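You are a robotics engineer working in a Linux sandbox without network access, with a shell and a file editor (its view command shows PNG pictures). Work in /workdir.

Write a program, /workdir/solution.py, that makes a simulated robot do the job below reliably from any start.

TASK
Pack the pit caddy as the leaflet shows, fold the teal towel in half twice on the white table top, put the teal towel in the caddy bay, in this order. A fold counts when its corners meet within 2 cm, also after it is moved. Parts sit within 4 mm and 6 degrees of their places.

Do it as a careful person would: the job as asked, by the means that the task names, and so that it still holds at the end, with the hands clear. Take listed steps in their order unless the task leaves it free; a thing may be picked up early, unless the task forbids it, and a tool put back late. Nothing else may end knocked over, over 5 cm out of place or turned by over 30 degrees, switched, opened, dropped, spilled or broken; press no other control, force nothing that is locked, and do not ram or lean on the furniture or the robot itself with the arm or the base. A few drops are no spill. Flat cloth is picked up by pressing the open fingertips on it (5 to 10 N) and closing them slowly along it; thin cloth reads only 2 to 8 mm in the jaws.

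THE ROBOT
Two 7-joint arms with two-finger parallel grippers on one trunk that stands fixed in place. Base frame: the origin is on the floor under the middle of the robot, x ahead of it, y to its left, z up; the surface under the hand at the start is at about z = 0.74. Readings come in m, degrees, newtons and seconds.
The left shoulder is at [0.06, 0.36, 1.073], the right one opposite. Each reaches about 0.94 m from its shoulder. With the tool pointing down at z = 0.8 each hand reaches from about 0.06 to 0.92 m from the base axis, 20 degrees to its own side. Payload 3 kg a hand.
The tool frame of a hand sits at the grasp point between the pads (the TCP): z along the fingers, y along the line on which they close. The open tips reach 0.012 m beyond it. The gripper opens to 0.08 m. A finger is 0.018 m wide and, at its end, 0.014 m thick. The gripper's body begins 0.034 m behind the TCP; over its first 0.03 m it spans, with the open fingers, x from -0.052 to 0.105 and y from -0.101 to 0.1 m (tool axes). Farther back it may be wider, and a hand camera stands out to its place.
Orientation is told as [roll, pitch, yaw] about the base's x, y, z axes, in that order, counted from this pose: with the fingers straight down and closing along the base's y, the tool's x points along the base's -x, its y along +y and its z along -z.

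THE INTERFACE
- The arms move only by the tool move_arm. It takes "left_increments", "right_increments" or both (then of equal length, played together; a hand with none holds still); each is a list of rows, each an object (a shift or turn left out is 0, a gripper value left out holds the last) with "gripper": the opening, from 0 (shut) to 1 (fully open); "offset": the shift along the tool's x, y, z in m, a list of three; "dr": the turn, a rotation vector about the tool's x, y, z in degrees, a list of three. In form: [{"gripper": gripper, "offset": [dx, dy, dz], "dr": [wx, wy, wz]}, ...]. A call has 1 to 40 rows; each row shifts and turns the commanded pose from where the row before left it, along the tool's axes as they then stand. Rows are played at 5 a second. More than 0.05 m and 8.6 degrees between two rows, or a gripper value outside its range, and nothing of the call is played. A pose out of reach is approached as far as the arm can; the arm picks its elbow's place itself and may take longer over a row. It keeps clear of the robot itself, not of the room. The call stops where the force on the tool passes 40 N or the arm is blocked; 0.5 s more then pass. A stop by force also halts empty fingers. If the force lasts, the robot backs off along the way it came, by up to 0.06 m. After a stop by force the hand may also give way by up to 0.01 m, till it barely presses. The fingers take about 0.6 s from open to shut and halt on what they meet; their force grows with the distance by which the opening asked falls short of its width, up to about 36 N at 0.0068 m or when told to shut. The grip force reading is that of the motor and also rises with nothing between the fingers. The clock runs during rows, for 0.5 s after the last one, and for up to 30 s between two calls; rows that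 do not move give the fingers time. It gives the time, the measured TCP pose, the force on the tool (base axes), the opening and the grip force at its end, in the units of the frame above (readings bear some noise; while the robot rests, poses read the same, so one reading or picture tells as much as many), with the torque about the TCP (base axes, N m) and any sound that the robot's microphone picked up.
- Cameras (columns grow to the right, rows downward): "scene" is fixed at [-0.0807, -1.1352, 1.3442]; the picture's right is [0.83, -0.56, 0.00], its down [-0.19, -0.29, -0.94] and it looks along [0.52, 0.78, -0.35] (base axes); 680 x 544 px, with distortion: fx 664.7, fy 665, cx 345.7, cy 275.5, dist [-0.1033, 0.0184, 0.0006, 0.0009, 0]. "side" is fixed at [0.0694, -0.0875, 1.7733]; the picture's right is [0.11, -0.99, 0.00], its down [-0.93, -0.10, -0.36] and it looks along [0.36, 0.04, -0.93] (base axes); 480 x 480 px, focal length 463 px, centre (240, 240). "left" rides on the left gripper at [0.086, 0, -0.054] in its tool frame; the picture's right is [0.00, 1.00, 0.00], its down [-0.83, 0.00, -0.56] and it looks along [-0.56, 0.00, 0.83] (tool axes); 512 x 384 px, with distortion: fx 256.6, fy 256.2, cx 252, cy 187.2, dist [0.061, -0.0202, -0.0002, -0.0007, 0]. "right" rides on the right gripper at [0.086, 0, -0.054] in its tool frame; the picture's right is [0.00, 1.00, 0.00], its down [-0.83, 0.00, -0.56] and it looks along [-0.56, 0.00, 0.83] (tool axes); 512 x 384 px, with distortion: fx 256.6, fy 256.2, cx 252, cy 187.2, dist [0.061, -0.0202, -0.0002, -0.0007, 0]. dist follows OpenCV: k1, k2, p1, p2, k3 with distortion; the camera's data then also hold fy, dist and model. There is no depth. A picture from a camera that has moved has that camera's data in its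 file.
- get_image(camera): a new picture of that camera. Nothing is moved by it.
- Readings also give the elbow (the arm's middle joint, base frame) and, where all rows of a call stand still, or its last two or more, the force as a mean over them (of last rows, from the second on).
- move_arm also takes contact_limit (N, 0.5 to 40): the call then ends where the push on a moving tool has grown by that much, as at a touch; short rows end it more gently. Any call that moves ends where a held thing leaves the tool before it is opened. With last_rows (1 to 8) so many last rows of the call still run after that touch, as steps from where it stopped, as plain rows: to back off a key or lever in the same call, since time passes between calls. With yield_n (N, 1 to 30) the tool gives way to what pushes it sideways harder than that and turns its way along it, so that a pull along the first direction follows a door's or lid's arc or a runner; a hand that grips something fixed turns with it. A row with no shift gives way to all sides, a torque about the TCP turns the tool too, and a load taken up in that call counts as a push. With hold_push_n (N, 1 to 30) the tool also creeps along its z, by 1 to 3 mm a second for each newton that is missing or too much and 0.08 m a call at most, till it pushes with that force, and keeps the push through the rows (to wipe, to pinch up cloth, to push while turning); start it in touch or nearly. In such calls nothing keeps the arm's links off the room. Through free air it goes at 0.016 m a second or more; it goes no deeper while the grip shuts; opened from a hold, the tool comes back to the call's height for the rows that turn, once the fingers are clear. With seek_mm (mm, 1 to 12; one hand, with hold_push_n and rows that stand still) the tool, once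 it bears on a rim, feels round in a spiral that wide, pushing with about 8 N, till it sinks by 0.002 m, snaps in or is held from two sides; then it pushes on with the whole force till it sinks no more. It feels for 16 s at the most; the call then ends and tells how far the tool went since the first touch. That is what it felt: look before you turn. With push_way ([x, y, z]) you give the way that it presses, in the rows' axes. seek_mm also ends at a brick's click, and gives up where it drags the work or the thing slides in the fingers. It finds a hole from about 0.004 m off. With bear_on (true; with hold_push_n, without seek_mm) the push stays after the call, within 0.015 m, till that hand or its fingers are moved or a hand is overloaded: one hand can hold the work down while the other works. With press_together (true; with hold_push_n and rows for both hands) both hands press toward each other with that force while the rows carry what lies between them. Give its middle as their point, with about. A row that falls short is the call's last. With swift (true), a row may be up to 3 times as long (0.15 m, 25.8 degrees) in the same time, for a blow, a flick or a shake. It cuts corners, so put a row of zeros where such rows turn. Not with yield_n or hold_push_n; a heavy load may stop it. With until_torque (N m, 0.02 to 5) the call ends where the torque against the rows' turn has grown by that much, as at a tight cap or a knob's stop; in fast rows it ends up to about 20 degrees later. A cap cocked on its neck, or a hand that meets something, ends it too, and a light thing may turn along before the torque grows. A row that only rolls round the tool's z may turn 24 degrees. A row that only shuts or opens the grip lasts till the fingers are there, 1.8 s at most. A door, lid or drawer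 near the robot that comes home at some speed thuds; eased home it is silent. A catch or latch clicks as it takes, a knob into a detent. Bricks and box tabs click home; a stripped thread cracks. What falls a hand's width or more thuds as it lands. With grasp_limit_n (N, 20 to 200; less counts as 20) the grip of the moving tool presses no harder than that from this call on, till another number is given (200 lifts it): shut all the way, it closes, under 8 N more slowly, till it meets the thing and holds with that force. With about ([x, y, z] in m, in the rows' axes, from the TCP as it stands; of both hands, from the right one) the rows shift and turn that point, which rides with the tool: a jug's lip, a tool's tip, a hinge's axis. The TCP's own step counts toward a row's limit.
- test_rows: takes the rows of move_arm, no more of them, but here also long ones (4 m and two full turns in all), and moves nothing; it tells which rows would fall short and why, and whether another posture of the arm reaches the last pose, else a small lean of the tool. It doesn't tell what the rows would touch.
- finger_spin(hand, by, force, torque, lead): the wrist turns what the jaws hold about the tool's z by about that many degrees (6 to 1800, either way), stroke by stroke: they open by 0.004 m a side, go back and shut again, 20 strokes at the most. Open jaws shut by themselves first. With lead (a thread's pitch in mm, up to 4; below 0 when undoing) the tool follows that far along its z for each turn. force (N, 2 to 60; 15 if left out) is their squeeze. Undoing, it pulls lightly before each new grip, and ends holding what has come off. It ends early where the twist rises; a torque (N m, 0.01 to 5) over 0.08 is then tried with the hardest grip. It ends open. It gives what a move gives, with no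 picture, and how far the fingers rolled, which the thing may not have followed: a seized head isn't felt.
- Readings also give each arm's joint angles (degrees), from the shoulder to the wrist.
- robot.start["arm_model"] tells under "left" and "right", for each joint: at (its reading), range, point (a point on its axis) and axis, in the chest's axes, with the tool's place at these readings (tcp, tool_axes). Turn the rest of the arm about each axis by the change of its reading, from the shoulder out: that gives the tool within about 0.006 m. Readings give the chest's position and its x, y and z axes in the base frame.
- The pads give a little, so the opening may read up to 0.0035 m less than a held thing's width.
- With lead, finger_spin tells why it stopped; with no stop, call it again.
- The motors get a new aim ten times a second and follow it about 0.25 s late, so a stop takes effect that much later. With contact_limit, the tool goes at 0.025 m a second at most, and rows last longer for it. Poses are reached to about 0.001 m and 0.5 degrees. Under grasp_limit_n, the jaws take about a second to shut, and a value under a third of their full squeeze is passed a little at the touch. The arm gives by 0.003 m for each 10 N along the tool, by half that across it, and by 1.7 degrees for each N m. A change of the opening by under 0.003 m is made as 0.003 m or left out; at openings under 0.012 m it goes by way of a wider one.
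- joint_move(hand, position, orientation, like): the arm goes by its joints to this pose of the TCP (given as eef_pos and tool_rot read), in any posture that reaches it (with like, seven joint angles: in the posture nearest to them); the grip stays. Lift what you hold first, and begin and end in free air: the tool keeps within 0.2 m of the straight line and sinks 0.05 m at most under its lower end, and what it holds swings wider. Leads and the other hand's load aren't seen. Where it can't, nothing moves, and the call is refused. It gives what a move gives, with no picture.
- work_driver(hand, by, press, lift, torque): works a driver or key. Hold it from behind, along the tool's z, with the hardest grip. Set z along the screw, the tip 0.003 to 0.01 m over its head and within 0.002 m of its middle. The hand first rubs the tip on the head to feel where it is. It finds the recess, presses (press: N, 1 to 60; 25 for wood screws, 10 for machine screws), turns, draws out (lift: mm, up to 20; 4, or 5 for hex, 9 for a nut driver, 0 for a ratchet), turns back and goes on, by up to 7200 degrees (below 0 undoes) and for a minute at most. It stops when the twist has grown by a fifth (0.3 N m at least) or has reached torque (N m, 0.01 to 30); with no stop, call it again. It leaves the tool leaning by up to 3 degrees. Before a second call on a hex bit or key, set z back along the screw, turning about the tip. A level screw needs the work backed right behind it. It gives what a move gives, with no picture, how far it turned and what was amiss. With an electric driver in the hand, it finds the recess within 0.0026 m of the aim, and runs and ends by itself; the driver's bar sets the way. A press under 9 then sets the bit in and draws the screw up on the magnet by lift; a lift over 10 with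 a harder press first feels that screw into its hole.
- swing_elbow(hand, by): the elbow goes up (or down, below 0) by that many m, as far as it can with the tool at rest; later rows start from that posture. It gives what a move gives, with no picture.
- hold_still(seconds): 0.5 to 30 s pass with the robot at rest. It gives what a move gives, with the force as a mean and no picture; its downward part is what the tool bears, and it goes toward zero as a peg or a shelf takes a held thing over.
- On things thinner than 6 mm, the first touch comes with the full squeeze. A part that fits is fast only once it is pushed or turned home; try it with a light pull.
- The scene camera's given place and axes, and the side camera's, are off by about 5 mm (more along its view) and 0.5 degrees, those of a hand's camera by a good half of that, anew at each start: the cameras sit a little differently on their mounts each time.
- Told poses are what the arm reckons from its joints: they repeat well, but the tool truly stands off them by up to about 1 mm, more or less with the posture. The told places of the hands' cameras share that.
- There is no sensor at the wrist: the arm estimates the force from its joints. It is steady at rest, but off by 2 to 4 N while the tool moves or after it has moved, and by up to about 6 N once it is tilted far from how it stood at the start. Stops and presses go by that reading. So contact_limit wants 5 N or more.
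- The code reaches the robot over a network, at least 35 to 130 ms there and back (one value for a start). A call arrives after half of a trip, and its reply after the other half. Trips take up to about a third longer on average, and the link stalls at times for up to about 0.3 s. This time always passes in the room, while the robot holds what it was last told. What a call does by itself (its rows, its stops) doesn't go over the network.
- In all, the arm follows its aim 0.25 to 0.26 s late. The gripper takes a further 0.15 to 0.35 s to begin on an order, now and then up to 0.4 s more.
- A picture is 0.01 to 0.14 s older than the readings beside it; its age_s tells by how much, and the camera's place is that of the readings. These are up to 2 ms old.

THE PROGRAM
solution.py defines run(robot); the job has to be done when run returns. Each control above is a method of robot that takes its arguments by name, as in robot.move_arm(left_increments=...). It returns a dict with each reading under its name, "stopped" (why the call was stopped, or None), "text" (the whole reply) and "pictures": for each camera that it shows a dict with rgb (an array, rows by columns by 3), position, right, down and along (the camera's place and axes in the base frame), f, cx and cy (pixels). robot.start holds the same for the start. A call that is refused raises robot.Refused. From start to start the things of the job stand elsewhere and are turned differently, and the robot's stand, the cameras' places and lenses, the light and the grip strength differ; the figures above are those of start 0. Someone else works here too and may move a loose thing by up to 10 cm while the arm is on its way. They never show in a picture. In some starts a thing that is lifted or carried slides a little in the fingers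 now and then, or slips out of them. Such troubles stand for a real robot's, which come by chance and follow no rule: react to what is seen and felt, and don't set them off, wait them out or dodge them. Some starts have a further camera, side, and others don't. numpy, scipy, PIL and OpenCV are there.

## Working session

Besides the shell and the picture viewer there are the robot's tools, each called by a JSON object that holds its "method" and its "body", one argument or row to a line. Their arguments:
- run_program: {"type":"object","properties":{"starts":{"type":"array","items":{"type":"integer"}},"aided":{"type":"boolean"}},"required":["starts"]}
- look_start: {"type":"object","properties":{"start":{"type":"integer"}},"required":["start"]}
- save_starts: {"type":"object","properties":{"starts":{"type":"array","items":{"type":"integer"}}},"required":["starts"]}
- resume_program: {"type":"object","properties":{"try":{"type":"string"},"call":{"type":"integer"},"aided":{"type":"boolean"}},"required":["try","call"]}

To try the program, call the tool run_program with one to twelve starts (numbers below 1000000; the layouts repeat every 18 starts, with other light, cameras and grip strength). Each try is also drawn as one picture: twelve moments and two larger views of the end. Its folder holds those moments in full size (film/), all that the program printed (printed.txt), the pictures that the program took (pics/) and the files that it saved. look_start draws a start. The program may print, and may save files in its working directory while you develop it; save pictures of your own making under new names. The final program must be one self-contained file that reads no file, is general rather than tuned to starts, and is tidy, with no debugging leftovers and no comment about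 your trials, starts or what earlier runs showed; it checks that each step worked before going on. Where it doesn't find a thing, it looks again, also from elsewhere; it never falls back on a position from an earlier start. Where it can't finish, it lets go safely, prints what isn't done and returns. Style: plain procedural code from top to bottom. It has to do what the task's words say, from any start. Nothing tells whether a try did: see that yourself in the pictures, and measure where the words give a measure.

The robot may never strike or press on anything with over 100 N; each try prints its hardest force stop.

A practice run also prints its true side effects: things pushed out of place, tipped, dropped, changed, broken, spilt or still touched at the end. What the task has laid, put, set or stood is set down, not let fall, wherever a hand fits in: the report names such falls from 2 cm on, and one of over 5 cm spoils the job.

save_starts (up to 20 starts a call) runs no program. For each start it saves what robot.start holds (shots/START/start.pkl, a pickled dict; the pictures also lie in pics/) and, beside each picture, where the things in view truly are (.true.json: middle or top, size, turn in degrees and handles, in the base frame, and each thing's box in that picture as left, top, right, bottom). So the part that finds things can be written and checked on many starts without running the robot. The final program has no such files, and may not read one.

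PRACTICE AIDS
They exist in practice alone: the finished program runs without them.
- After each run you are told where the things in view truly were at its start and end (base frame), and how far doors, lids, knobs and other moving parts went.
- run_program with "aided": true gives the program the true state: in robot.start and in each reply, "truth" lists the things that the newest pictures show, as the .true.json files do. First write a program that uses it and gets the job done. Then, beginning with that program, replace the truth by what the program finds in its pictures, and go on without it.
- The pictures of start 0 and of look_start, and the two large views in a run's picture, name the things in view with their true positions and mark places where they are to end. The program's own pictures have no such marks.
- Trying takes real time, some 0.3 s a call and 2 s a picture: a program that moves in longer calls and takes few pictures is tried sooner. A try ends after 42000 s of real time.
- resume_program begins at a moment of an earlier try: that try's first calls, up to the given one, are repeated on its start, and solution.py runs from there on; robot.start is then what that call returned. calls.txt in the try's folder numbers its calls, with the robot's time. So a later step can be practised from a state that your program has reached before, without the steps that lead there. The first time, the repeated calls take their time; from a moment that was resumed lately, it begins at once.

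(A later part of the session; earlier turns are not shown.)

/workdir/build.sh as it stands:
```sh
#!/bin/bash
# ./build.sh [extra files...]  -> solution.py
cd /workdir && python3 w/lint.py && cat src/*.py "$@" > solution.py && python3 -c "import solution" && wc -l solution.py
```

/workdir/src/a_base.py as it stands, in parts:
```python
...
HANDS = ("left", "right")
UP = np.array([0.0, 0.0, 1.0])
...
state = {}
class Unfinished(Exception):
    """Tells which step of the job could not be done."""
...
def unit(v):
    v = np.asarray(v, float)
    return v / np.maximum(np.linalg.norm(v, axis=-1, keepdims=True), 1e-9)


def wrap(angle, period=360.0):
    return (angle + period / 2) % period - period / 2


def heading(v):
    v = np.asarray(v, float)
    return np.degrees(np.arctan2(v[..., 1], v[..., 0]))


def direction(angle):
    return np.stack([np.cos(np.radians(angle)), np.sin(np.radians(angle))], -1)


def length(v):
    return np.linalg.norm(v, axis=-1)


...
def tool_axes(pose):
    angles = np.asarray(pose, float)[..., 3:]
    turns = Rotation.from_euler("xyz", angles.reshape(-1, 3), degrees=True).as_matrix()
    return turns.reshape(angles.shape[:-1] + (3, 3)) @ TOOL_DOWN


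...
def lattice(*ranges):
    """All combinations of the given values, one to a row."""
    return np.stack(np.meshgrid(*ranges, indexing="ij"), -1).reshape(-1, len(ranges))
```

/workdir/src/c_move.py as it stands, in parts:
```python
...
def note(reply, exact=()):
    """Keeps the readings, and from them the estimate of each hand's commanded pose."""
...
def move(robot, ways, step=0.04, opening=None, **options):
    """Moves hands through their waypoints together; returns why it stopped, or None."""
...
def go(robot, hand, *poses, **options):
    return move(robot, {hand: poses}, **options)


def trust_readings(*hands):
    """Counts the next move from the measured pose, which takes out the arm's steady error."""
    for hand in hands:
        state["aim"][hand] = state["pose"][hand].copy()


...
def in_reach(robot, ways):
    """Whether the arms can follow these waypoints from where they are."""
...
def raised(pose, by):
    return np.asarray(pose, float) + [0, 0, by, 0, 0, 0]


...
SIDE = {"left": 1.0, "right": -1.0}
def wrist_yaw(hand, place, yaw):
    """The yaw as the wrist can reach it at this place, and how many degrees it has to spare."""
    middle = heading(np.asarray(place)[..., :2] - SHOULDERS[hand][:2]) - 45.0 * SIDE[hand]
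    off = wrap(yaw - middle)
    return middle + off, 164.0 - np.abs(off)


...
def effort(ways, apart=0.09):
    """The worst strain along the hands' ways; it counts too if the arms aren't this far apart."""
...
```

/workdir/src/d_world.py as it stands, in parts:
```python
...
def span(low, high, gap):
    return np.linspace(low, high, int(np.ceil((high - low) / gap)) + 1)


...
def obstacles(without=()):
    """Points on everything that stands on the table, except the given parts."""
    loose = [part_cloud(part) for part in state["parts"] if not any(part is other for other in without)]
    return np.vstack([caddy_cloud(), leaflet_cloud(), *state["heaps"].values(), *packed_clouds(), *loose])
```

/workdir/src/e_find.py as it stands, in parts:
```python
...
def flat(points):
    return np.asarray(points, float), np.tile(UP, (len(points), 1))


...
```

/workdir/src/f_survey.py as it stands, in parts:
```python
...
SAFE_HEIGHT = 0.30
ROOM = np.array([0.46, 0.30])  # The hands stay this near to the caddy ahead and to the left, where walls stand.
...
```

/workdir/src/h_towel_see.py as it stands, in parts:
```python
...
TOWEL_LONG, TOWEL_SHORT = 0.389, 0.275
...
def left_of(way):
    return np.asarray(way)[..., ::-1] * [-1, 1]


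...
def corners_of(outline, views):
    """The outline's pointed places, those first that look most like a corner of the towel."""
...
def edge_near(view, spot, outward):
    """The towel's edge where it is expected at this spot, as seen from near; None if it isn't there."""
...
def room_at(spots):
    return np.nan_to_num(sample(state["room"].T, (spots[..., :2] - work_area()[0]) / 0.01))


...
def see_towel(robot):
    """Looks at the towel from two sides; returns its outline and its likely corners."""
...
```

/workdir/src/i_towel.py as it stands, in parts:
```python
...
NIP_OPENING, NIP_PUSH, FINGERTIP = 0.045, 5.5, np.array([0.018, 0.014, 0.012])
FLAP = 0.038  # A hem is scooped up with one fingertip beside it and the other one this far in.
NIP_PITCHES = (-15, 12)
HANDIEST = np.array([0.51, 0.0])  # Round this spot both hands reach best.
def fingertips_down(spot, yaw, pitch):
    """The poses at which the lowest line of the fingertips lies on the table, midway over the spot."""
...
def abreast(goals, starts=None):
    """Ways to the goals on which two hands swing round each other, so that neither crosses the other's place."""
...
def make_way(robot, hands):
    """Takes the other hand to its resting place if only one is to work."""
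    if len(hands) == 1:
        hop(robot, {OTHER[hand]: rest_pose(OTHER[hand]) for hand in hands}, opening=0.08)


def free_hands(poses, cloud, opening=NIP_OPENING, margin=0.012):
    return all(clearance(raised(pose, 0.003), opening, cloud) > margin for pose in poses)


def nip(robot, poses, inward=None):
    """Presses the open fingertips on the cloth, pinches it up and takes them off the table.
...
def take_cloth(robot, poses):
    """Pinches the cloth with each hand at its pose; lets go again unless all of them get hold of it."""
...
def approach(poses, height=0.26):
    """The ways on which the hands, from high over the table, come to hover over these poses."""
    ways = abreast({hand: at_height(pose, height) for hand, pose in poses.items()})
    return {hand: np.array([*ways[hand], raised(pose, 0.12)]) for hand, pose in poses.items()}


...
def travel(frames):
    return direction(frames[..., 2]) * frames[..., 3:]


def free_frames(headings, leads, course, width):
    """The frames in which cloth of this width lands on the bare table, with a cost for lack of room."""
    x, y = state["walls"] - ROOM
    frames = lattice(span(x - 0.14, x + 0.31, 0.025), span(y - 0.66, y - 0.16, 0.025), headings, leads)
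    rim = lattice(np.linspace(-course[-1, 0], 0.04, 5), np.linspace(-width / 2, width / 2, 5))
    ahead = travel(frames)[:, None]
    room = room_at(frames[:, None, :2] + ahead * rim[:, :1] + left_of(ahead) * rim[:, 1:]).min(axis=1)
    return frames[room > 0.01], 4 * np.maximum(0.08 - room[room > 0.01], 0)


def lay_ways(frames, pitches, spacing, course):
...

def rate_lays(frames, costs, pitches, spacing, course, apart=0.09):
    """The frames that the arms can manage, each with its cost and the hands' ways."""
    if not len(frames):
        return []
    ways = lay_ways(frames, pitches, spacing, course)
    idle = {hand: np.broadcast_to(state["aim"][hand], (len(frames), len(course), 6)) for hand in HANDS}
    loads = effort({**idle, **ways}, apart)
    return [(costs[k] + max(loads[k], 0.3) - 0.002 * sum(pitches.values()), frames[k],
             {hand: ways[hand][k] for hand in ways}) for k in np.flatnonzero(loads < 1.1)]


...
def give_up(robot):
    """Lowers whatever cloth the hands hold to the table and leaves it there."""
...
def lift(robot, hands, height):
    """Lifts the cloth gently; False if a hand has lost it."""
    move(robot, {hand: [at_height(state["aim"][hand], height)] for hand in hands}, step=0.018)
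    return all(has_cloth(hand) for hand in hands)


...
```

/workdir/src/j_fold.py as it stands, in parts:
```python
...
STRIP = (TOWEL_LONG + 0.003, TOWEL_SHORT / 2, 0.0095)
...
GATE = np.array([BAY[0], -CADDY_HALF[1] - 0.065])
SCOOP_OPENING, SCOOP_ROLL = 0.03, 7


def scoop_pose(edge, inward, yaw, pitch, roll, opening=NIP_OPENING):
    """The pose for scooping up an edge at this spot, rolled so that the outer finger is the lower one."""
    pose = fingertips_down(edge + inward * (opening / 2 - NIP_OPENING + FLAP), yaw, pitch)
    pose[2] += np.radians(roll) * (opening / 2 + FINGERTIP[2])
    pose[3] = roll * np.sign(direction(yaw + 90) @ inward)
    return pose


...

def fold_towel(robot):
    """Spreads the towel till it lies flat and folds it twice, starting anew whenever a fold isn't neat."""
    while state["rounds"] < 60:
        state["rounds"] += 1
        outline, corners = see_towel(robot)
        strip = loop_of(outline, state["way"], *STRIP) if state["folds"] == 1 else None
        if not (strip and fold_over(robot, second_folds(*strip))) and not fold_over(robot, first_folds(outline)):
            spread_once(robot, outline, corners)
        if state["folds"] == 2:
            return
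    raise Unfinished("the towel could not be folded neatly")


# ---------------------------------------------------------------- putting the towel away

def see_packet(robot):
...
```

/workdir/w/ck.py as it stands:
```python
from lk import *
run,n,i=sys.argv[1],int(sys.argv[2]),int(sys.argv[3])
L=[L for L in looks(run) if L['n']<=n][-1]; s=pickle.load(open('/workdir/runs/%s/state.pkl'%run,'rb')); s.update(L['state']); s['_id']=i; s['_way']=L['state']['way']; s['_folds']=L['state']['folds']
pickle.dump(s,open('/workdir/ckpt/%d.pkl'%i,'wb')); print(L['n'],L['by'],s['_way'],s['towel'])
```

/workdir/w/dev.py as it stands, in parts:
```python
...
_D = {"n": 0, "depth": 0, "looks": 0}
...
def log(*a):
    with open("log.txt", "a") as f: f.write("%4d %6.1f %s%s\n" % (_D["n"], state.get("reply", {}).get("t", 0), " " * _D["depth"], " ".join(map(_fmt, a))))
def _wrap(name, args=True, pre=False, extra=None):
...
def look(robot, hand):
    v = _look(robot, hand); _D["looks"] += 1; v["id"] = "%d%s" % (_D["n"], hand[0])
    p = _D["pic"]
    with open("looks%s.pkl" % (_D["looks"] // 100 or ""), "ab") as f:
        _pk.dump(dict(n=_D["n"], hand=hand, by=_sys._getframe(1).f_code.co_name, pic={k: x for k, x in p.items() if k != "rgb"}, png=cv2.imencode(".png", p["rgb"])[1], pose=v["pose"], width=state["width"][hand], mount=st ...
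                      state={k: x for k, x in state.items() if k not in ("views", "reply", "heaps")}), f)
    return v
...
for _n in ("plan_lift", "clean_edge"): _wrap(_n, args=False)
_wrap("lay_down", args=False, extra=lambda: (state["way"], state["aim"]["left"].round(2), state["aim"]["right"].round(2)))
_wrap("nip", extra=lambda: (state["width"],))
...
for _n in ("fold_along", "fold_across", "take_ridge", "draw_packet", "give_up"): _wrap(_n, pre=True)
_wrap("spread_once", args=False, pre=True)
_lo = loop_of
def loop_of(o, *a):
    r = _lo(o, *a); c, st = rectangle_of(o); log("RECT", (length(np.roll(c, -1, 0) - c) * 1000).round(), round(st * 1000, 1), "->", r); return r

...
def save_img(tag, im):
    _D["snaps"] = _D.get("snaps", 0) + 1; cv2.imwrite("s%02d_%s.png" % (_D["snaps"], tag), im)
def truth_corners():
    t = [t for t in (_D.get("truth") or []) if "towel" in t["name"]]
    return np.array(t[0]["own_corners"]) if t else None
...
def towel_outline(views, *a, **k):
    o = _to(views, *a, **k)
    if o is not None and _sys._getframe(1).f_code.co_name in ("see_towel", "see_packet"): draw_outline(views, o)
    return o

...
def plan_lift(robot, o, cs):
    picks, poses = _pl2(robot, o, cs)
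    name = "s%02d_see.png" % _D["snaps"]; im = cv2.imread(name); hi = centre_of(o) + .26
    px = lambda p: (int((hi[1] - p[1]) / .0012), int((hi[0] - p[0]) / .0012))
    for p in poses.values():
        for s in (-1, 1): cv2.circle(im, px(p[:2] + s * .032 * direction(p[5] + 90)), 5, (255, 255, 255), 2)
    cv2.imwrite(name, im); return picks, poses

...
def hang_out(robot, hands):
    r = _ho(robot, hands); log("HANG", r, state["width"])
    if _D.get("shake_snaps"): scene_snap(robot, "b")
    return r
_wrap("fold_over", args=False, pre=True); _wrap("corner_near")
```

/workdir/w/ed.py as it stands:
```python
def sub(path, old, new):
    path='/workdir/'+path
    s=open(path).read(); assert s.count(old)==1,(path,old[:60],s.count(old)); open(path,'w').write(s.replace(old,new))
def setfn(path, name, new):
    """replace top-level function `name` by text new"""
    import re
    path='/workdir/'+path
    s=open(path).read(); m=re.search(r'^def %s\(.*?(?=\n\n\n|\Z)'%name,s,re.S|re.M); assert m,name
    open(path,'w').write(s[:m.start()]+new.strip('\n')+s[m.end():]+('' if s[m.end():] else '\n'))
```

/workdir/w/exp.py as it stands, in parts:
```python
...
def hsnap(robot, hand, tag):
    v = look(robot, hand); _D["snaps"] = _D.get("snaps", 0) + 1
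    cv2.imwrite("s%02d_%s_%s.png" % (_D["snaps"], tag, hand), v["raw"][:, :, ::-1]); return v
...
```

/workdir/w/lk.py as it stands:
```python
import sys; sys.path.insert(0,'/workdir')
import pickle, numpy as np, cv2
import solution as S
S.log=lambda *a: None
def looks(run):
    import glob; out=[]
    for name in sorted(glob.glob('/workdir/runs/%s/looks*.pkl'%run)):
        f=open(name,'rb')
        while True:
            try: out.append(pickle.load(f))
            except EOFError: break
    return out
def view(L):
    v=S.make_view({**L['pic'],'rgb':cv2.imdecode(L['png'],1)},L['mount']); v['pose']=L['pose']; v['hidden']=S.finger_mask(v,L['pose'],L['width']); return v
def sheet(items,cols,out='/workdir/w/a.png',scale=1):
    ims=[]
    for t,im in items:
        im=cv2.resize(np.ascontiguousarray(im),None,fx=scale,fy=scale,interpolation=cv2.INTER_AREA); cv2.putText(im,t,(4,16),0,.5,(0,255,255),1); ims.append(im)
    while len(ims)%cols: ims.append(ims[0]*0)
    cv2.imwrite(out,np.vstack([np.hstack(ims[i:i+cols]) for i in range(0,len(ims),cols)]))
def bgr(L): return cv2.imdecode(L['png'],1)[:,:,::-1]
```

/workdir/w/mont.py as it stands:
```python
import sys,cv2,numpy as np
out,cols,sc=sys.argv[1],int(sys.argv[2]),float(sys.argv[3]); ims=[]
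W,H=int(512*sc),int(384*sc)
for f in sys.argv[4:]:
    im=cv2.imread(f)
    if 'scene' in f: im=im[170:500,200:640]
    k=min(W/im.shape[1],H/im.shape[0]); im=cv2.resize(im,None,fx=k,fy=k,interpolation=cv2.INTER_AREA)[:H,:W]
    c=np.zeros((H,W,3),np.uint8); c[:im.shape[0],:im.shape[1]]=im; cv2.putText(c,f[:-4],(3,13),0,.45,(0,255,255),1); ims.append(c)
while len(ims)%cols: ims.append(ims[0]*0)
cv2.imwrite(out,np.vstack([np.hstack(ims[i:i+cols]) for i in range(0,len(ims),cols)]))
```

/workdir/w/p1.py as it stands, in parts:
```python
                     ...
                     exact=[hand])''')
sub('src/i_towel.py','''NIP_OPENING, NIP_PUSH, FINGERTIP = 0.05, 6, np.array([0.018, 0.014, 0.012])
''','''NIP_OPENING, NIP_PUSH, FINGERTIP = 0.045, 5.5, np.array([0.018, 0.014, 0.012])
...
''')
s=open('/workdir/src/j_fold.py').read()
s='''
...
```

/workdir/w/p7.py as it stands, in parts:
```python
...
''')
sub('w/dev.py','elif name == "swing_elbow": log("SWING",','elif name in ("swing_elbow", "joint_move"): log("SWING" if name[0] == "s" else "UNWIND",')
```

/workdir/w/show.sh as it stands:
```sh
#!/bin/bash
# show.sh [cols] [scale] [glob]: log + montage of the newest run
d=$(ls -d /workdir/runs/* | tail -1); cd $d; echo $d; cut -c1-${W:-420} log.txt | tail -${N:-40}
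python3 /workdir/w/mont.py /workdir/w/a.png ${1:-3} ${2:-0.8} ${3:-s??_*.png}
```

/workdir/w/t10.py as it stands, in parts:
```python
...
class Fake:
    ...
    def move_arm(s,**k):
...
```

```bash
cd /workdir; cp -r src w/src_bak_073; cd w; cat > /tmp/ed1.py <<'E'
from ed import *
import re
setfn('src/i_towel.py','free_frames','''
def free_frames(headings, leads, depth, width):
    """The frames in which cloth of this size lands on the bare table, with a cost for lack of room."""
    x, y = state["walls"] - ROOM
    frames = lattice(span(x - 0.14, x + 0.31, 0.025), span(y - 0.66, y - 0.16, 0.025), headings, leads)
    rim = lattice(np.linspace(-depth, 0.04, 5), np.linspace(-width / 2, width / 2, 5))
    ahead = travel(frames)[:, None]
    room = room_at(frames[:, None, :2] + ahead * rim[:, :1] + left_of(ahead) * rim[:, 1:]).min(axis=1)
    return frames[room > 0.01], 4 * np.maximum(0.08 - room[room > 0.01], 0)
''')
setfn('src/i_towel.py','rate_lays','''
def rate_lays(frames, costs, hands, spacing, course, tilts=NIP_PITCHES, apart=0.09):
    """The frames that the arms can manage, each with its cost and the hands' ways."""
    lays = []
    for pitches in lattice(*[tilts] * len(hands)) if len(frames) else ():
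        ways = lay_ways(frames, dict(zip(hands, pitches)), spacing, course)
        idle = {hand: np.broadcast_to(state["aim"][hand], (len(frames), len(course), 6)) for hand in HANDS}
        loads = effort({**idle, **ways}, apart)
        lays += [(costs[k] + max(loads[k], 0.3) - 0.002 * sum(pitches), frames[k],
                  {hand: ways[hand][k] for hand in ways}) for k in np.flatnonzero(loads < 1.1)]
    return lays
''')
setfn('src/i_towel.py','lay_down','''
def reach_lay(robot, lays):
    """Takes the hanging cloth to the start of the best lay that is free and in reach; returns the ways on, or None."""
    cloud, tried = obstacles(), []
    for _, frame, ways in sorted(lays, key=lambda lay: lay[0])[:1500]:
        if len(tried) > 14 or any(length((frame - other) * [1, 1, 0.003, 1]) < 0.04 for other in tried):
            continue
        if all(free_hands(way[:0:-1], cloud) for way in ways.values()):
            tried.append(frame)
            lead_in = abreast({hand: way[0] for hand, way in ways.items()})
            if (effort(lead_in) < max(effort(ways), 0.95) + 0.2
                    and in_reach(robot, {hand: [*lead_in[hand], *way[1:]] for hand, way in ways.items()})):
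                state.update(way=travel(frame), towel=frame[:2].copy(), released=[way[-1, :2] for way in ways.values()])
                return None if move(robot, lead_in, step=0.02) else {hand: way[1:] for hand, way in ways.items()}
    return None
''')
setfn('src/i_towel.py','spread_once','''
def lift_towel(robot, outline, corners):
    """Lifts the towel by two corners, or else by one, and lets it hang.

    Returns the hands that hold it, their distance, and to which side of them the hem hangs out:
    from -2 to 2, with 1 for each flat corner whose flap points ahead.
    """
    picks, poses = plan_lift(robot, outline, corners)
    if not poses or move(robot, approach(poses), opening=NIP_OPENING) or not take_cloth(robot, poses):
        return [], 0.0, 0.0
    hands, spacing = hang_out(robot, list(poses))
    state.update(folds=0, spacing=spacing)
    return hands, spacing, -sum(SIDE[hand] * np.sign(picks[hand]["inward"] @ direction(poses[hand][5] + 90))
                                for hand in hands if picks[hand]["flat"])


def lay_flat(robot, hands, spacing, flaps):
    """Lays the hanging towel out on the table."""
    hang = np.interp(spacing, [0, 0.1, 0.26, 0.33], [0.45, 0.35, TOWEL_LONG - FLAP, TOWEL_SHORT - FLAP])
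    # Laid aslant, both a long and a short side can be taken next.
    slant = 90 if not spacing else 0 if spacing > (TOWEL_SHORT if abs(flaps) == 2 else TOWEL_LONG) else 42
    for share in (1.0, 0.85, 0.6):
        course = np.array([[0, hang + 0.015], [0, hang - 0.004], [0.3 * hang * share, 0.83 * hang],
                           [(hang + 0.035) * share, 0.012 if abs(flaps) == 2 else 0.03]])
        headings = np.arange(-48, 49, 12) if spacing else np.arange(-180, 180, 15)
        frames, costs = free_frames(headings, [np.sign(flaps)] if flaps else [-1, 1], course[-1, 0], max(spacing + 0.05, 0.2))
        costs += 0.012 * np.abs(np.abs(wrap(frames[:, 2], 180)) - slant)
        costs += 2 * length(frames[:, :2] - travel(frames) * hang / 2 - HANDIEST)
        ways = reach_lay(robot, rate_lays(frames, costs, hands, spacing, course))
        if ways and not move(robot, ways, step=0.014):
            state["towel"] -= state["way"] * hang / 2
            return leave_cloth(robot, hands)
    give_up(robot)
''')
s=open('/workdir/src/j_fold.py').read()
a=s.index('def scoop_pose'); b=s.index('def fold_towel')
s=s[:a]+'''def fold_course(size):
    """The course on which hanging cloth is laid backward till past its middle, and then brought onto its lower hem."""
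    hang, apex = size - FLAP, size / 2 - FLAP - 0.01
    return np.array([[0.03, hang + 0.015], [0.03, hang - 0.004], [0.03 - 0.3 * hang, 0.83 * hang], [apex / 2 - hang, apex],
                     [-size / 2 - 0.005, apex], [-0.06, 0.055], [-TIP_LEAD, 0.012]])


def corner_near(view, spot, inward):
    """The square corner that lies near this spot and opens this way; None if there is none."""
    outline = towel_outline([view], spot - 0.09, spot + 0.09)
    return next((corner["tip"] for corner in ([] if outline is None else corners_of(outline, [view]))
                 if corner["square"] and corner["inward"] @ inward > 0.92 and length(corner["tip"] - spot) < 0.055), None)


def fold_down(robot, ways, insets):
    """Follows the ways of a fold, and sets the held corners on the lower ones; False if those don't lie flat."""
    if move(robot, {hand: way[:-1] for hand, way in ways.items()}, step=0.012):
        return False
    onward, across = state["way"], unit((ways["left"] - ways["right"])[-1, :2])
    spots = {hand: ways[hand][-1, :2] + TIP_LEAD * onward + SIDE[hand] * insets[hand] * across for hand in HANDS}
    seen = {hand: corner_near(look(robot, hand), spots[hand], -unit(onward + SIDE[hand] * across)) for hand in HANDS}
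    if any(corner is None for corner in seen.values()):
        return False
    misses = {hand: seen[hand] - spots[hand] for hand in HANDS}
    wider = (misses["left"] - misses["right"]) @ across
    shifts = {hand: np.r_[misses[hand] - SIDE[hand] * across * max(wider - 0.006, 0) / 2, 0, 0, 0, 0] for hand in HANDS}
    return not move(robot, {hand: ways[hand][-2:] + shifts[hand] for hand in HANDS}, step=0.01)


def fold_along(robot, spacing, lead):
    """Folds the towel that hangs by a long side; False if it still hangs."""
    frames, costs = free_frames(np.arange(-50, 51, 10), [lead], TOWEL_SHORT / 2 + 0.02, TOWEL_LONG + 0.02)
    costs += 2 * length(frames[:, :2] - travel(frames) * TOWEL_SHORT / 4 - HANDIEST)
    ways = reach_lay(robot, rate_lays(frames, costs, HANDS, spacing, fold_course(TOWEL_SHORT)))
    if ways and fold_down(robot, ways, dict.fromkeys(HANDS, (TOWEL_LONG - spacing) / 2)):
        leave_cloth(robot, HANDS)
        state.update(folds=1, towel=state["towel"] - 0.06 * state["way"], way=-state["way"])
        return True
    lift(robot, HANDS, SAFE_HEIGHT)
    return False


'''+s[b:]
s=s.replace("SCOOP_OPENING, SCOOP_ROLL = 0.03, 7\n","SCOOP_OPENING, SCOOP_ROLL = 0.03, 7\nTIP_LEAD = 0.013  # A corner that is let go comes to lie this far ahead of the fingers.\n")
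open('/workdir/src/j_fold.py','w').write(s)
setfn('src/j_fold.py','fold_towel','''
def fold_towel(robot):
    """Spreads the towel till it lies flat and folds it twice, starting anew whenever a fold isn't neat."""
    while state["rounds"] < 60:
        state["rounds"] += 1
        outline, corners = see_towel(robot)
        strip = loop_of(outline, state["way"], *STRIP) if state["folds"] == 1 else None
        if strip:
            return
        hands, spacing, flaps = lift_towel(robot, outline, corners)
        long_side = abs(flaps) == 2 and abs(spacing + 0.032 - TOWEL_LONG) < 0.015
        if hands and not (long_side and fold_along(robot, spacing, np.sign(flaps))):
            lay_flat(robot, hands, spacing, flaps)
    raise Unfinished("the towel could not be folded neatly")
''')
sub('w/dev.py','_wrap("lay_down", args=False, extra','_wrap("reach_lay", args=False, extra')
sub('w/dev.py','_wrap("spread_once", args=False, pre=True)','_wrap("lift_towel", args=False, pre=True); _wrap("lay_flat", pre=True)')
sub('w/dev.py','_wrap("fold_over", args=False, pre=True)','_wrap("fold_down", args=False, pre=True)')
E
PYTHONPATH=. python3 /tmp/ed1.py; cat > e1.py <<'E'
CKPT = 127
def tc(robot):
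    robot.get_image(camera="scene"); return truth_corners()
def gaps(robot, tag):
    c = tc(robot); w = state["way"]; f = lambda d: np.round(np.r_[d[:2] @ w, d[:2] @ left_of(w), d[2]] * 1000)
    print(tag, _D["n"], "1-0", f(c[1] - c[0]), "2-3", f(c[2] - c[3]), "3-0", f(c[3] - c[0]), "z", np.round((c[:, 2] - .74) * 1000), list(state["width"].values())); log("TC", tag, c.ravel(), state["aim"]); return c
def pics(robot, tag, hands=HANDS):
    for h in hands: hsnap(robot, h, tag)
_cn = corner_near
def corner_near(v, *a):
    save_img("near", v["raw"][:, :, ::-1]); log("TC", truth_corners().ravel()); return _cn(v, *a)
_lc = leave_cloth
def leave_cloth(robot, hands, *a):
    gaps(robot, "down"); _lc(robot, hands, *a); gaps(robot, "left"); pics(robot, "left", hands)
def experiment(robot):
    state.update(way=state["_way"], folds=state["_folds"], rounds=57)
    fold_towel(robot); gaps(robot, "end")
E
cd ..; ./build.sh w/dev.py w/exp.py w/e1.py
```

```text
dup []
undefined set() shadow {('seat_goal', 'lift'), ('add', 'shift'), ('finger_mask', 'block'), ('likeness', 'product'), ('straight_run', 'run'), ('sight_lines', 'flat'), ('project', 'flat'), ('fill_seat', 'lift')}
unused ['on_level', 'clean_edge'] long lines 9
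2320 solution.py
```

{"method": "resume_program", "body": {
  "try": "064_start27",
  "call": 484,
  "aided": true
}}

```text
start 27: the program ran to its end; ended at 905 s after 100 calls; force stops 0; side effects: none; picture: runs/074_start27/film.png
truly, at the start (base frame, m): white dish wheel middle [0.271, 0.147, 0.752], turned -86.0 degrees; white dish wheel middle [0.394, 0.13, 0.752], turned -109.0 degrees; white dish wheel middle [0.595, 0.062, 0.752], turned -1.0 degrees; white dish wheel middle [0.485, 0.068, 0.752], turned -14.0 degrees; red oil bottle middle [0.324, 0.05, 0.784], turned 107.0 degrees; yellow oil bottle middle [0.343, -0.082, 0.784], turned -135.0 degrees; green oil bottle middle [0.599, 0.227, 0.784], turned -31.0 degrees; purple oil bottle middle [0.398, 0.052, 0.784], turned -70.0 degrees; short race pack middle [0.519, -0.044, 0.788], turned -52.0 degrees; short race pack middle [0.424, -0.026, 0.788], turned -128.0 degrees; teal towel middle [0.687, -0.143, 0.761], its own corners [[0.659, -0.113, 0.741], [0.605, -0.196, 0.743], [0.79, -0.18, 0.741], [0.752, -0.027, 0.754]], 25% lying open; white table top top [0.55, -0.1, 0.74], turned -90.0 degrees; caddy bay top [0.358, 0.33, 0.744], turned -90.0 degrees; pit caddy middle [0.41, 0.33, 0.799], turned -90.0 degrees; leaflet middle [0.736, 0.327, 0.873], turned -90.0 degrees
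truly, at the end (base frame, m): white dish wheel middle [0.503, 0.417, 0.806], turned -85.0 degrees; white dish wheel middle [0.503, 0.418, 0.831], turned 103.0 degrees; white dish wheel middle [0.503, 0.418, 0.781], turned 159.0 degrees; white dish wheel middle [0.503, 0.418, 0.756], turned -143.0 degrees; red oil bottle middle [0.477, 0.358, 0.788], turned 37.0 degrees; yellow oil bottle middle [0.529, 0.358, 0.788], turned 171.0 degrees; green oil bottle middle [0.478, 0.228, 0.788], turned -1.0 degrees; purple oil bottle middle [0.529, 0.228, 0.788], turned -104.0 degrees; short race pack middle [0.503, 0.272, 0.792], turned -90.0 degrees; short race pack middle [0.503, 0.314, 0.792], turned -90.0 degrees; teal towel middle [0.569, -0.124, 0.742], its own corners [[0.591, -0.361, 0.742], [0.783, -0.199, 0.741], [0.558, 0.106, 0.753], [0.343, -0.054, 0.741]], 96% lying open; white table top top [0.55, -0.1, 0.74], turned -90.0 degrees; caddy bay top [0.357, 0.33, 0.744], turned -90.0 degrees; pit caddy middle [0.409, 0.33, 0.799], turned -90.0 degrees; leaflet middle [0.736, 0.327, 0.873], turned -90.0 degrees; yellow club t-shirt middle [0.425, -0.458, 0.776], its own corners (two of the hem, then the upper outer ends) [[0.346, -0.458, 0.742], [0.417, -0.447, 0.742], [0.472, -0.55, 0.741], [0.37, -0.375, 0.741]], the middle of its top edge [0.506, -0.47, 0.745], 19% lying open
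down 33 1-0 [-4. -1.  7.] 2-3 [-12. -20.  28.] 3-0 [ 30. 386.   0.] z [ 1.  8. 29.  1.] [0.002, 0.0022]
left 36 1-0 [-11.  -0.   1.] 2-3 [ 27. -22.   8.] 3-0 [ 29. 386.   0.] z [1. 2. 9. 1.] [0.0602, 0.0602]
down 65 1-0 [-6. -4.  0.] 2-3 [-4.  1.  8.] 3-0 [   2. -397.    0.] z [1. 1. 9. 1.] [0.0022, 0.0022]
left 68 1-0 [-5. -3.  0.] 2-3 [-3.  2.  9.] 3-0 [   2. -395.    0.] z [ 1.  1. 10.  1.] [0.0599, 0.0599]
down 95 1-0 [226.  11.   0.] 2-3 [244.  -5.  28.] 3-0 [-19. 396.  -1.] z [ 2.  2. 29.  1.] [0.0014, 0.0022]
left 98 1-0 [251.  18.  -1.] 2-3 [268.   3.  12.] 3-0 [-20. 394.  -1.] z [ 2.  1. 13.  1.] [0.0602, 0.0602]
Traceback (most recent call last):
  File "solution.py", line 2204, in run
    _packed_state(r); experiment(r)
                      ~~~~~~~~~~^^^
  File "solution.py", line 2320, in experiment
    fold_towel(robot); gaps(robot, "end")
    ~~~~~~~~~~^^^^^^^
  File "solution.py", line 1947, in fold_towel
    raise Unfinished("the towel could not be folded neatly")
<run_path>.Unfinished: the towel could not be folded neatly
```

```bash
cd /workdir; N=0 w/show.sh 5 0.62; grep -v "SWING\|in_reach\| move " runs/074_start27/log.txt | cut -c1-260
```

```text
/workdir/runs/074_start27
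   6  737.6 UNWIND unwind left [0.0951, 0.199, 1.355] [0.052, 0.3581, 1.399] [ 103.   35. -120.  131.   21.   89.  -31.] [ -8. -16.   0. 132.  -2.  84.  -7.]
  10  747.1 TRUE [ 0.409 -0.288  0.741  0.631 -0.246  0.741  0.549  0.126  0.757  0.344  0.099  0.741] [0.226 0.381 0.207 0.392 0.437 0.449]
  10  747.1 > lift_towel
  11  747.1  plan_lift -> [{left:{tip:[0.5515 0.1268],inward:[-0.6356 -0.772 ],square:True,flat:True,index:492,score:0.5833},right:{tip:[ 0.6265 -0.2438],inward:[-0.8567  0.5158],square:True,flat:True,index:304,score:0.9147}}, {left:[  0.5336   0.115    0.7536
  17  758.8  nip  {left:[  0.5336   0.115    0.7536   0.      12.     -39.4654]} -> True {left:0.002,right:0.0451} 
  21  772.1  nip  {right:[  0.6072  -0.2303   0.7539   0.     -15.     102.9469]} -> True {left:0.002,right:0.0022} 
  24  778.0   STOP stopped in row 6 (left hand): touch; the commanded pose now lies on the row's line, as far along as the tool got [] [l, [0.4797 0.0929 1.139 ], [ 0.7 -3.1 -2.1], 0.002] [r, [ 0.4795 -0.2754  1.1385], [-0.4  4.7 -0.2], 0.0022]
  25  780.7  pull_taut  0.46 -> 0.361 
  25  780.7  HANG [[left, right], 0.361] {left:0.002,right:0.0022}
  25  780.7 lift_towel -> [[left, right], 0.361, 2] 
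  25  780.7 > fold_along  0.361 1
  28  785.3  reach_lay -> {left:arr(6, 6),right:arr(6, 6)} [0.6428 0.766 ] [  0.43   0.12   1.01   0.08  12.02 -40.  ] [  0.71  -0.11   1.     0.4   11.7  140.  ] 
  28  785.3  > fold_down
  30  793.5   TC [ 0.701 -0.17   0.741  0.671 -0.187  0.786  0.383  0.044  0.812  0.424  0.104  0.741]
  30  793.5   corner_near view30l [0.4044 0.1035] [ 0.0872 -0.9962] -> [0.4234 0.1027] 
  31  793.5   TC [ 0.701 -0.17   0.741  0.671 -0.187  0.786  0.383  0.044  0.812  0.424  0.104  0.741]
  31  793.5   corner_near view31r [ 0.7024 -0.1465] [-0.9962 -0.0872] -> [ 0.6992 -0.1697] 
  32  796.3  fold_down -> True 
  33  796.3  TC down [ 0.701 -0.169  0.741  0.699 -0.173  0.748  0.431  0.08   0.769  0.424  0.102  0.741] {left:[  0.4259   0.0836   0.7657   0.05    11.95   -39.975 ],right:[  0.6809  -0.1698   0.7676  -0.4     12.     140.1   ]}
  36  800.6  TC left [ 0.702 -0.169  0.741  0.695 -0.178  0.742  0.459  0.108  0.749  0.425  0.101  0.741] {left:[  0.4259   0.0838   0.8256   0.0219  11.9406 -39.9422],right:[  0.6806  -0.1724   0.8273  -0.4     12.     140.1   ]}
  38  800.6 fold_along -> True 
  44  806.5 TRUE [ 0.702 -0.169  0.741  0.695 -0.178  0.742  0.459  0.108  0.749  0.425  0.101  0.741] [0.011 0.371 0.036 0.387 0.369 0.388]
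  44  806.5 RECT [398. 111. 389. 151.] 10.9 -> None
  44  806.5 > lift_towel
  45  806.5  plan_lift -> [{left:{tip:[0.3406 0.0185],inward:[ 0.9999 -0.0166],square:True,flat:True,index:0,score:0.9846},right:{tip:[ 0.6269 -0.258 ],inward:[-0.0625  0.998 ],square:True,flat:True,index:198,score:0.6706}}, {left:[  0.3558   0.0252   0.7536  
  51  825.1  nip  {left:[  0.3558   0.0252   0.7536   0.      12.     -46.954 ]} -> True {left:0.0022,right:0.0451} 
  55  832.4  nip  {right:[  0.6239  -0.2348   0.7539   0.     -15.     139.5828]} -> True {left:0.0022,right:0.0022} 
  59  838.7   STOP stopped in row 6 (right hand): touch; the commanded pose now lies on the row's line, as far along as the tool got [] [l, [0.4801 0.102  1.1405], [-0.2 -1.5  0.2], 0.0022] [r, [ 0.4787 -0.285   1.1398], [-1.7  1.7  0.5], 0.0022]
  60  841.2  pull_taut  0.46 -> 0.3795 
  60  841.2  HANG [[left, right], 0.3795] {left:0.0022,right:0.0022}
  60  841.2 lift_towel -> [[left, right], 0.3795, -2] 
  60  841.2 > lay_flat  [left, right] 0.3795 -2
  63  845.6  reach_lay -> {left:arr(3, 6),right:arr(3, 6)} [-0.9781 -0.2079] [  0.6    0.16   1.01   0.02  11.9  -78.03] [  0.68  -0.21   1.01  -0.05  12.05 101.98] 
  65  851.8  TC down [ 0.523 -0.253  0.741  0.528 -0.248  0.741  0.442  0.135  0.749  0.438  0.135  0.741] {left:[  0.3307   0.104    0.7658  -0.075   12.     -78.05  ],right:[  0.4105  -0.2667   0.7674  -0.1     12.2    101.9   ]}
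  68  855.4  TC left [ 0.524 -0.253  0.741  0.528 -0.249  0.741  0.443  0.132  0.75   0.44   0.133  0.741] {left:[  0.3309   0.104    0.8262  -0.1734  12.     -78.1156],right:[  0.4109  -0.2672   0.8272  -0.1187  12.1312 101.9   ]}
  70  855.4 lay_flat -> None 
  76  862.3 TRUE [ 0.524 -0.253  0.741  0.528 -0.249  0.741  0.443  0.132  0.75   0.44   0.133  0.741] [0.006 0.39  0.01  0.395 0.394 0.392]
  76  862.3 > lift_towel
  77  862.3  plan_lift -> [{left:{tip:[0.443  0.1333],inward:[-0.5239 -0.8518],square:True,flat:True,index:457,score:0.9896},right:{tip:[ 0.5234 -0.2504],inward:[-0.8175  0.576 ],square:True,flat:True,index:262,score:0.8259}}, {left:[  0.4291   0.1241   0.7536
  82  873.7  nip  {left:[  0.4291   0.1241   0.7536   0.      12.     -75.5945]} -> True {left:0.0014,right:0.0451} 
  86  882.2  nip  {right:[  0.5052  -0.2356   0.7539   0.     -15.      98.8323]} -> True {left:0.0014,right:0.0022} 
  89  887.3   STOP stopped in row 7 (right hand): touch; the commanded pose now lies on the row's line, as far along as the tool got [] [l, [0.4778 0.1008 1.1398], [-0.9 -3.  -1.4], 0.0014] [r, [ 0.4786 -0.2857  1.1396], [-0.2  3.1 -0.2], 0.0022]
  90  890.0  pull_taut  0.46 -> 0.3803 
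  90  890.0  HANG [[left, right], 0.3803] {left:0.0014,right:0.0022}
  90  890.0 lift_towel -> [[left, right], 0.3803, 2] 
  90  890.0 > lay_flat  [left, right] 0.3803 2
  93  894.5  reach_lay -> {left:arr(3, 6),right:arr(3, 6)} [0.809  0.5878] [  0.31  -0.06   1.01   0.05  11.88 -54.03] [  0.54  -0.37   1.01   0.1   12.   126.02] 
  95  900.7  TC down [ 0.591 -0.362  0.742  0.767 -0.22   0.742  0.543  0.086  0.769  0.343 -0.053  0.741] {left:[  0.5324   0.0949   0.7666  -0.1     11.6    -54.1   ],right:[  0.754   -0.2097   0.7651   0.3     12.1    126.2   ]}
  98  904.6  TC left [ 0.591 -0.361  0.742  0.783 -0.199  0.741  0.558  0.106  0.753  0.343 -0.054  0.741] {left:[  0.5322   0.0975   0.825   -0.      12.2    -54.1   ],right:[  0.755   -0.2123   0.8257   0.3     12.2    126.2   ]}
 100  904.6 lay_flat -> None 
 100  904.6 Traceback (most recent call last):
  File "solution.py", line 2204, in run
    _packed_state(r); experiment(r)
                      ~~~~~~~~~~^^^
  File "solution.py", line 2320, in experiment
    fold_towel(robot); gaps(robot, "end")
    ~~~~~~~~~~^^^^^^^
  File "solution.py", line 1947, in fold_towel
    raise Unfinished("the towel could not be folded neatly")
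<run_path>.Unfinished: the towel could not be folded neatly
```

View /workdir/w/a.png

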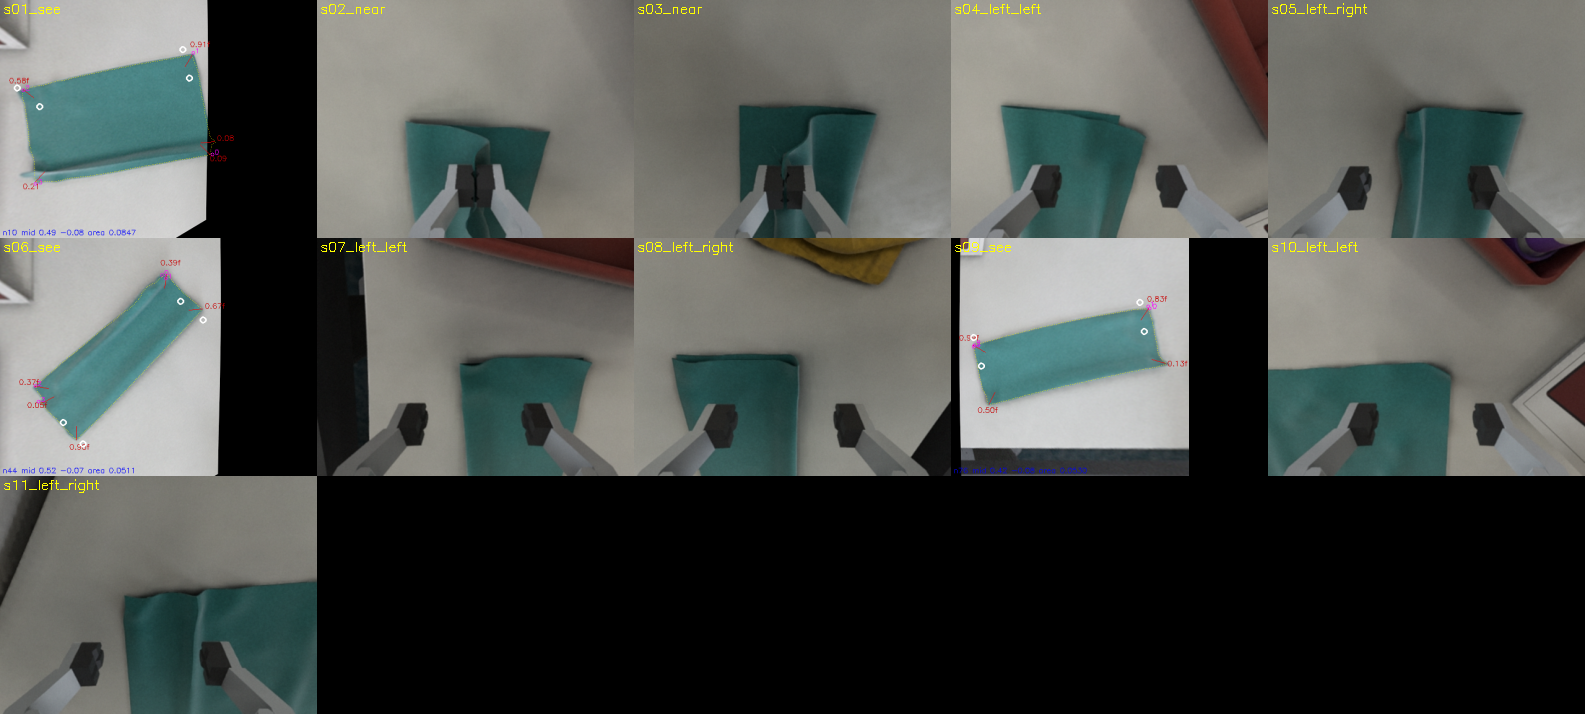

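```bash
cd /workdir
cd w; python3 ck.py 074_start27 76 174; python3 ck.py 074_start27 44 175; cat > e0.py <<'E'


def tc(robot):
    robot.get_image(camera="scene"); return truth_corners()
def gaps(robot, tag):
    c = tc(robot); w = state["way"]; f = lambda d: np.round(np.r_[d[:2] @ w, d[:2] @ left_of(w), d[2]] * 1000).astype(int)
    print(tag, _D["n"], "1-0", f(c[1] - c[0]), "2-3", f(c[2] - c[3]), "3-0", f(c[3] - c[0]), "z", np.round((c[:, 2] - .74) * 1000).astype(int), list(state["width"].values())); log("TC", tag, c.ravel(), state["aim"]); return c
def pics(robot, tag, hands=HANDS):
    for h in hands: hsnap(robot, h, tag)
def slide_on(robot, h, spot, yaw, way, push=3, pitch=-15, opening=0, step=.003):
    p = fingertips_down(spot, wrist_yaw(h, spot, yaw)[0], pitch)
    move(robot, {h: [raised(p, .04)]}, opening=opening); trust_readings(h); move(robot, {h: [raised(p, .006)]})
    n = max(int(length(way) / step), 1)
    note(robot.move_arm(**{h + "_increments": [{}] * 5 + [{"offset": (np.r_[way, 0] / n @ tool_axes(p)).tolist()}] * n + [{}]}, hold_push_n=push, push_way=(-UP @ tool_axes(p)).tolist()), exact=[h])
    move(robot, {h: [raised(state["aim"][h], 0.05)]})
def scoop_at(h, edge, inward, yaw, W=.045, out=.007, roll=0, pitch=-15):
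    yaw = wrist_yaw(h, edge, yaw)[0]
    pose = fingertips_down(edge + inward * (W / 2 - out), yaw, pitch)
    pose[2] += np.radians(abs(roll)) * (W / 2 + FINGERTIP[2]); pose[3] = roll * np.sign(direction(yaw + 90) @ inward)
    return pose
E
cat > e1.py <<'E'
CKPT = 174
def experiment(robot):
    state.update(way=state["_way"], folds=state["_folds"])
    c = gaps(robot, "strip"); a = unit((c[3] - c[0])[:2]); n = state["way"]   # a: along the strip from the right end, n: to the loop
    h = "right"; make_way(robot, [h])
    move(robot, approach({h: fingertips_down(c[0, :2], wrist_yaw(h, c[0], heading(a))[0], -15)}), opening=0); pics(robot, "0", [h])
    slide_on(robot, h, c[0, :2] + .02 * a + .02 * n, heading(a), -.012 * n); print(gaps(robot, "slid out")[:2, :2].ravel()); pics(robot, "out", [h])
    slide_on(robot, h, c[0, :2] + .02 * a + .008 * n, heading(a), .012 * n); print(gaps(robot, "slid in")[:2, :2].ravel()); pics(robot, "in", [h])
    slide_on(robot, h, c[0, :2] + .02 * a + .02 * n, heading(a), .01 * a); print(gaps(robot, "slid side")[:2, :2].ravel()); pics(robot, "side", [h])
    slide_on(robot, h, c[0, :2] + .03 * a + .02 * n, heading(a), -.01 * a); c = gaps(robot, "slid back"); print(c[:2, :2].ravel()); pics(robot, "back", [h])
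    k = int((c[:2, :2] @ a).argmin()); e = c[k, :2] + .014 * n
    p = scoop_at(h, e, a, heading(n)); move(robot, {h: [raised(p, .06)]}, opening=.045)
    nip(robot, {h: p}); gaps(robot, "corner nip"); go(robot, h, raised(state["aim"][h], .02)); gaps(robot, "up"); pics(robot, "nip", [h])
    go(robot, h, raised(state["aim"][h], -.018)); leave_cloth(robot, [h]); gaps(robot, "left"); pics(robot, "left", [h])
    for s, W, roll, slide in ((.12, .045, 0, 0), (.19, .03, 0, 0), (.26, .03, 3, 1), (.33, .045, 1.5, 1)):
        e = c[0, :2] + s * a; move(robot, {h: [raised(scoop_at(h, e, n, heading(a)), .08)]}, opening=W)
        e = edge_near(look(robot, h), e, -n); p = scoop_at(h, e, n, heading(a), W, .005, roll)
        nip(robot, {h: p}, n if slide else None); print(s, W, roll, slide, state["width"][h]); go(robot, h, raised(state["aim"][h], .015)); pics(robot, "e", [h])
        go(robot, h, raised(state["aim"][h], -.013)); leave_cloth(robot, [h])
E
cd ..; ./build.sh w/dev.py w/exp.py w/e0.py w/e1.py | tail -1
```

```text
76 see_towel [-0.9781 -0.2079] [ 0.486  -0.0568]
44 see_towel [-0.6428 -0.766 ] [ 0.5065 -0.0774]
2342 solution.py
```

{"method": "resume_program", "body": {
  "try": "074_start27",
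  "call": 560,
  "aided": true
}}

```text
start 27: the program ran to its end; ended at 927 s after 58 calls; force stops 0; side effects: none; picture: runs/075_start27/film.png
truly, at the start (base frame, m): white dish wheel middle [0.271, 0.147, 0.752], turned -86.0 degrees; white dish wheel middle [0.394, 0.13, 0.752], turned -109.0 degrees; white dish wheel middle [0.595, 0.062, 0.752], turned -1.0 degrees; white dish wheel middle [0.485, 0.068, 0.752], turned -14.0 degrees; red oil bottle middle [0.324, 0.05, 0.784], turned 107.0 degrees; yellow oil bottle middle [0.343, -0.082, 0.784], turned -135.0 degrees; green oil bottle middle [0.599, 0.227, 0.784], turned -31.0 degrees; purple oil bottle middle [0.398, 0.052, 0.784], turned -70.0 degrees; short race pack middle [0.519, -0.044, 0.788], turned -52.0 degrees; short race pack middle [0.424, -0.026, 0.788], turned -128.0 degrees; teal towel middle [0.687, -0.143, 0.761], its own corners [[0.659, -0.113, 0.741], [0.605, -0.196, 0.743], [0.79, -0.18, 0.741], [0.752, -0.027, 0.754]], 25% lying open; white table top top [0.55, -0.1, 0.74], turned -90.0 degrees; caddy bay top [0.358, 0.33, 0.744], turned -90.0 degrees; pit caddy middle [0.41, 0.33, 0.799], turned -90.0 degrees; leaflet middle [0.736, 0.327, 0.873], turned -90.0 degrees
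truly, at the end (base frame, m): white dish wheel middle [0.503, 0.417, 0.806], turned -85.0 degrees; white dish wheel middle [0.503, 0.418, 0.831], turned 103.0 degrees; white dish wheel middle [0.503, 0.418, 0.781], turned 159.0 degrees; white dish wheel middle [0.503, 0.418, 0.756], turned -143.0 degrees; red oil bottle middle [0.477, 0.358, 0.788], turned 37.0 degrees; yellow oil bottle middle [0.529, 0.358, 0.788], turned 171.0 degrees; green oil bottle middle [0.478, 0.228, 0.788], turned -1.0 degrees; purple oil bottle middle [0.529, 0.228, 0.788], turned -104.0 degrees; short race pack middle [0.503, 0.272, 0.792], turned -90.0 degrees; short race pack middle [0.503, 0.314, 0.792], turned -90.0 degrees; teal towel middle [0.442, -0.09, 0.744], its own corners [[0.535, -0.275, 0.741], [0.543, -0.257, 0.741], [0.465, 0.108, 0.749], [0.452, 0.113, 0.741]], 48% lying open; white table top top [0.55, -0.1, 0.74], turned -90.0 degrees; caddy bay top [0.357, 0.33, 0.744], turned -90.0 degrees; pit caddy middle [0.409, 0.33, 0.799], turned -90.0 degrees; leaflet middle [0.736, 0.327, 0.873], turned -90.0 degrees; yellow club t-shirt middle [0.425, -0.458, 0.776], its own corners (two of the hem, then the upper outer ends) [[0.346, -0.458, 0.742], [0.417, -0.447, 0.742], [0.472, -0.55, 0.741], [0.37, -0.375, 0.741]], the middle of its top edge [0.506, -0.47, 0.745], 19% lying open
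strip 1 1-0 [-5 -3  0] 2-3 [-3  2  9] 3-0 [   2 -395    0] z [ 1  1 10  1] [0.0801, 0.0801]
slid out 10 1-0 [-7 -5  0] 2-3 [-3  2  9] 3-0 [  12 -394    0] z [ 1  1 10  1] [0.0801, 0.0]
[ 0.534 -0.25   0.54  -0.244]
slid in 16 1-0 [-8 -3  0] 2-3 [-3  2  9] 3-0 [   2 -395    0] z [ 1  1 10  1] [0.0801, 0.0]
[ 0.524 -0.253  0.531 -0.248]
slid side 22 1-0 [-8 -5  0] 2-3 [-3  2  9] 3-0 [   3 -393    0] z [ 1  1 10  1] [0.0801, 0.0]
[ 0.525 -0.251  0.532 -0.244]
slid back 28 1-0 [-9 -2  0] 2-3 [-3  3 10] 3-0 [   4 -399    0] z [ 1  1 11  1] [0.0801, 0.0]
[ 0.527 -0.256  0.535 -0.252]
corner nip 36 1-0 [ -3 -23   4] 2-3 [-2  4 10] 3-0 [  -6 -397    0] z [ 1  5 11  1] [0.0801, 0.0028]
up 38 1-0 [ -3 -23  23] 2-3 [-2  4 10] 3-0 [  -6 -397    0] z [ 1 24 11  1] [0.0801, 0.0028]
left 43 1-0 [ -7 -18   0] 2-3 [-2  4 10] 3-0 [  -6 -397    0] z [ 1  1 11  1] [0.0801, 0.0596]
0.12 0.045 0 0 0.0022
tion.py", line 2340, in experiment
    e = edge_near(look(robot, h), e, -n); p = scoop_at(h, e, n, heading(a), W, .005, roll)
                                              ~~~~~~~~^^^^^^^^^^^^^^^^^^^^^^^^^^^^^^^^^^^^
  File "solution.py", line 2320, in scoop_at
    yaw = wrist_yaw(h, edge, yaw)[0]
          ~~~~~~~~~^^^^^^^^^^^^^^
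  File "solution.py", line 388, in wrist_yaw
    middle = heading(np.asarray(place)[..., :2] - SHOULDERS[hand][:2]) - 45.0 * SIDE[hand]
                     ~~~~~~~~~~~~~~~~~^^^^^^^^^
IndexError: too many indices for array: array is 0-dimensional, but 1 were indexed
```

```bash
cd /workdir; N=0 w/show.sh 4 0.7
```

```text
/workdir/runs/075_start27
```

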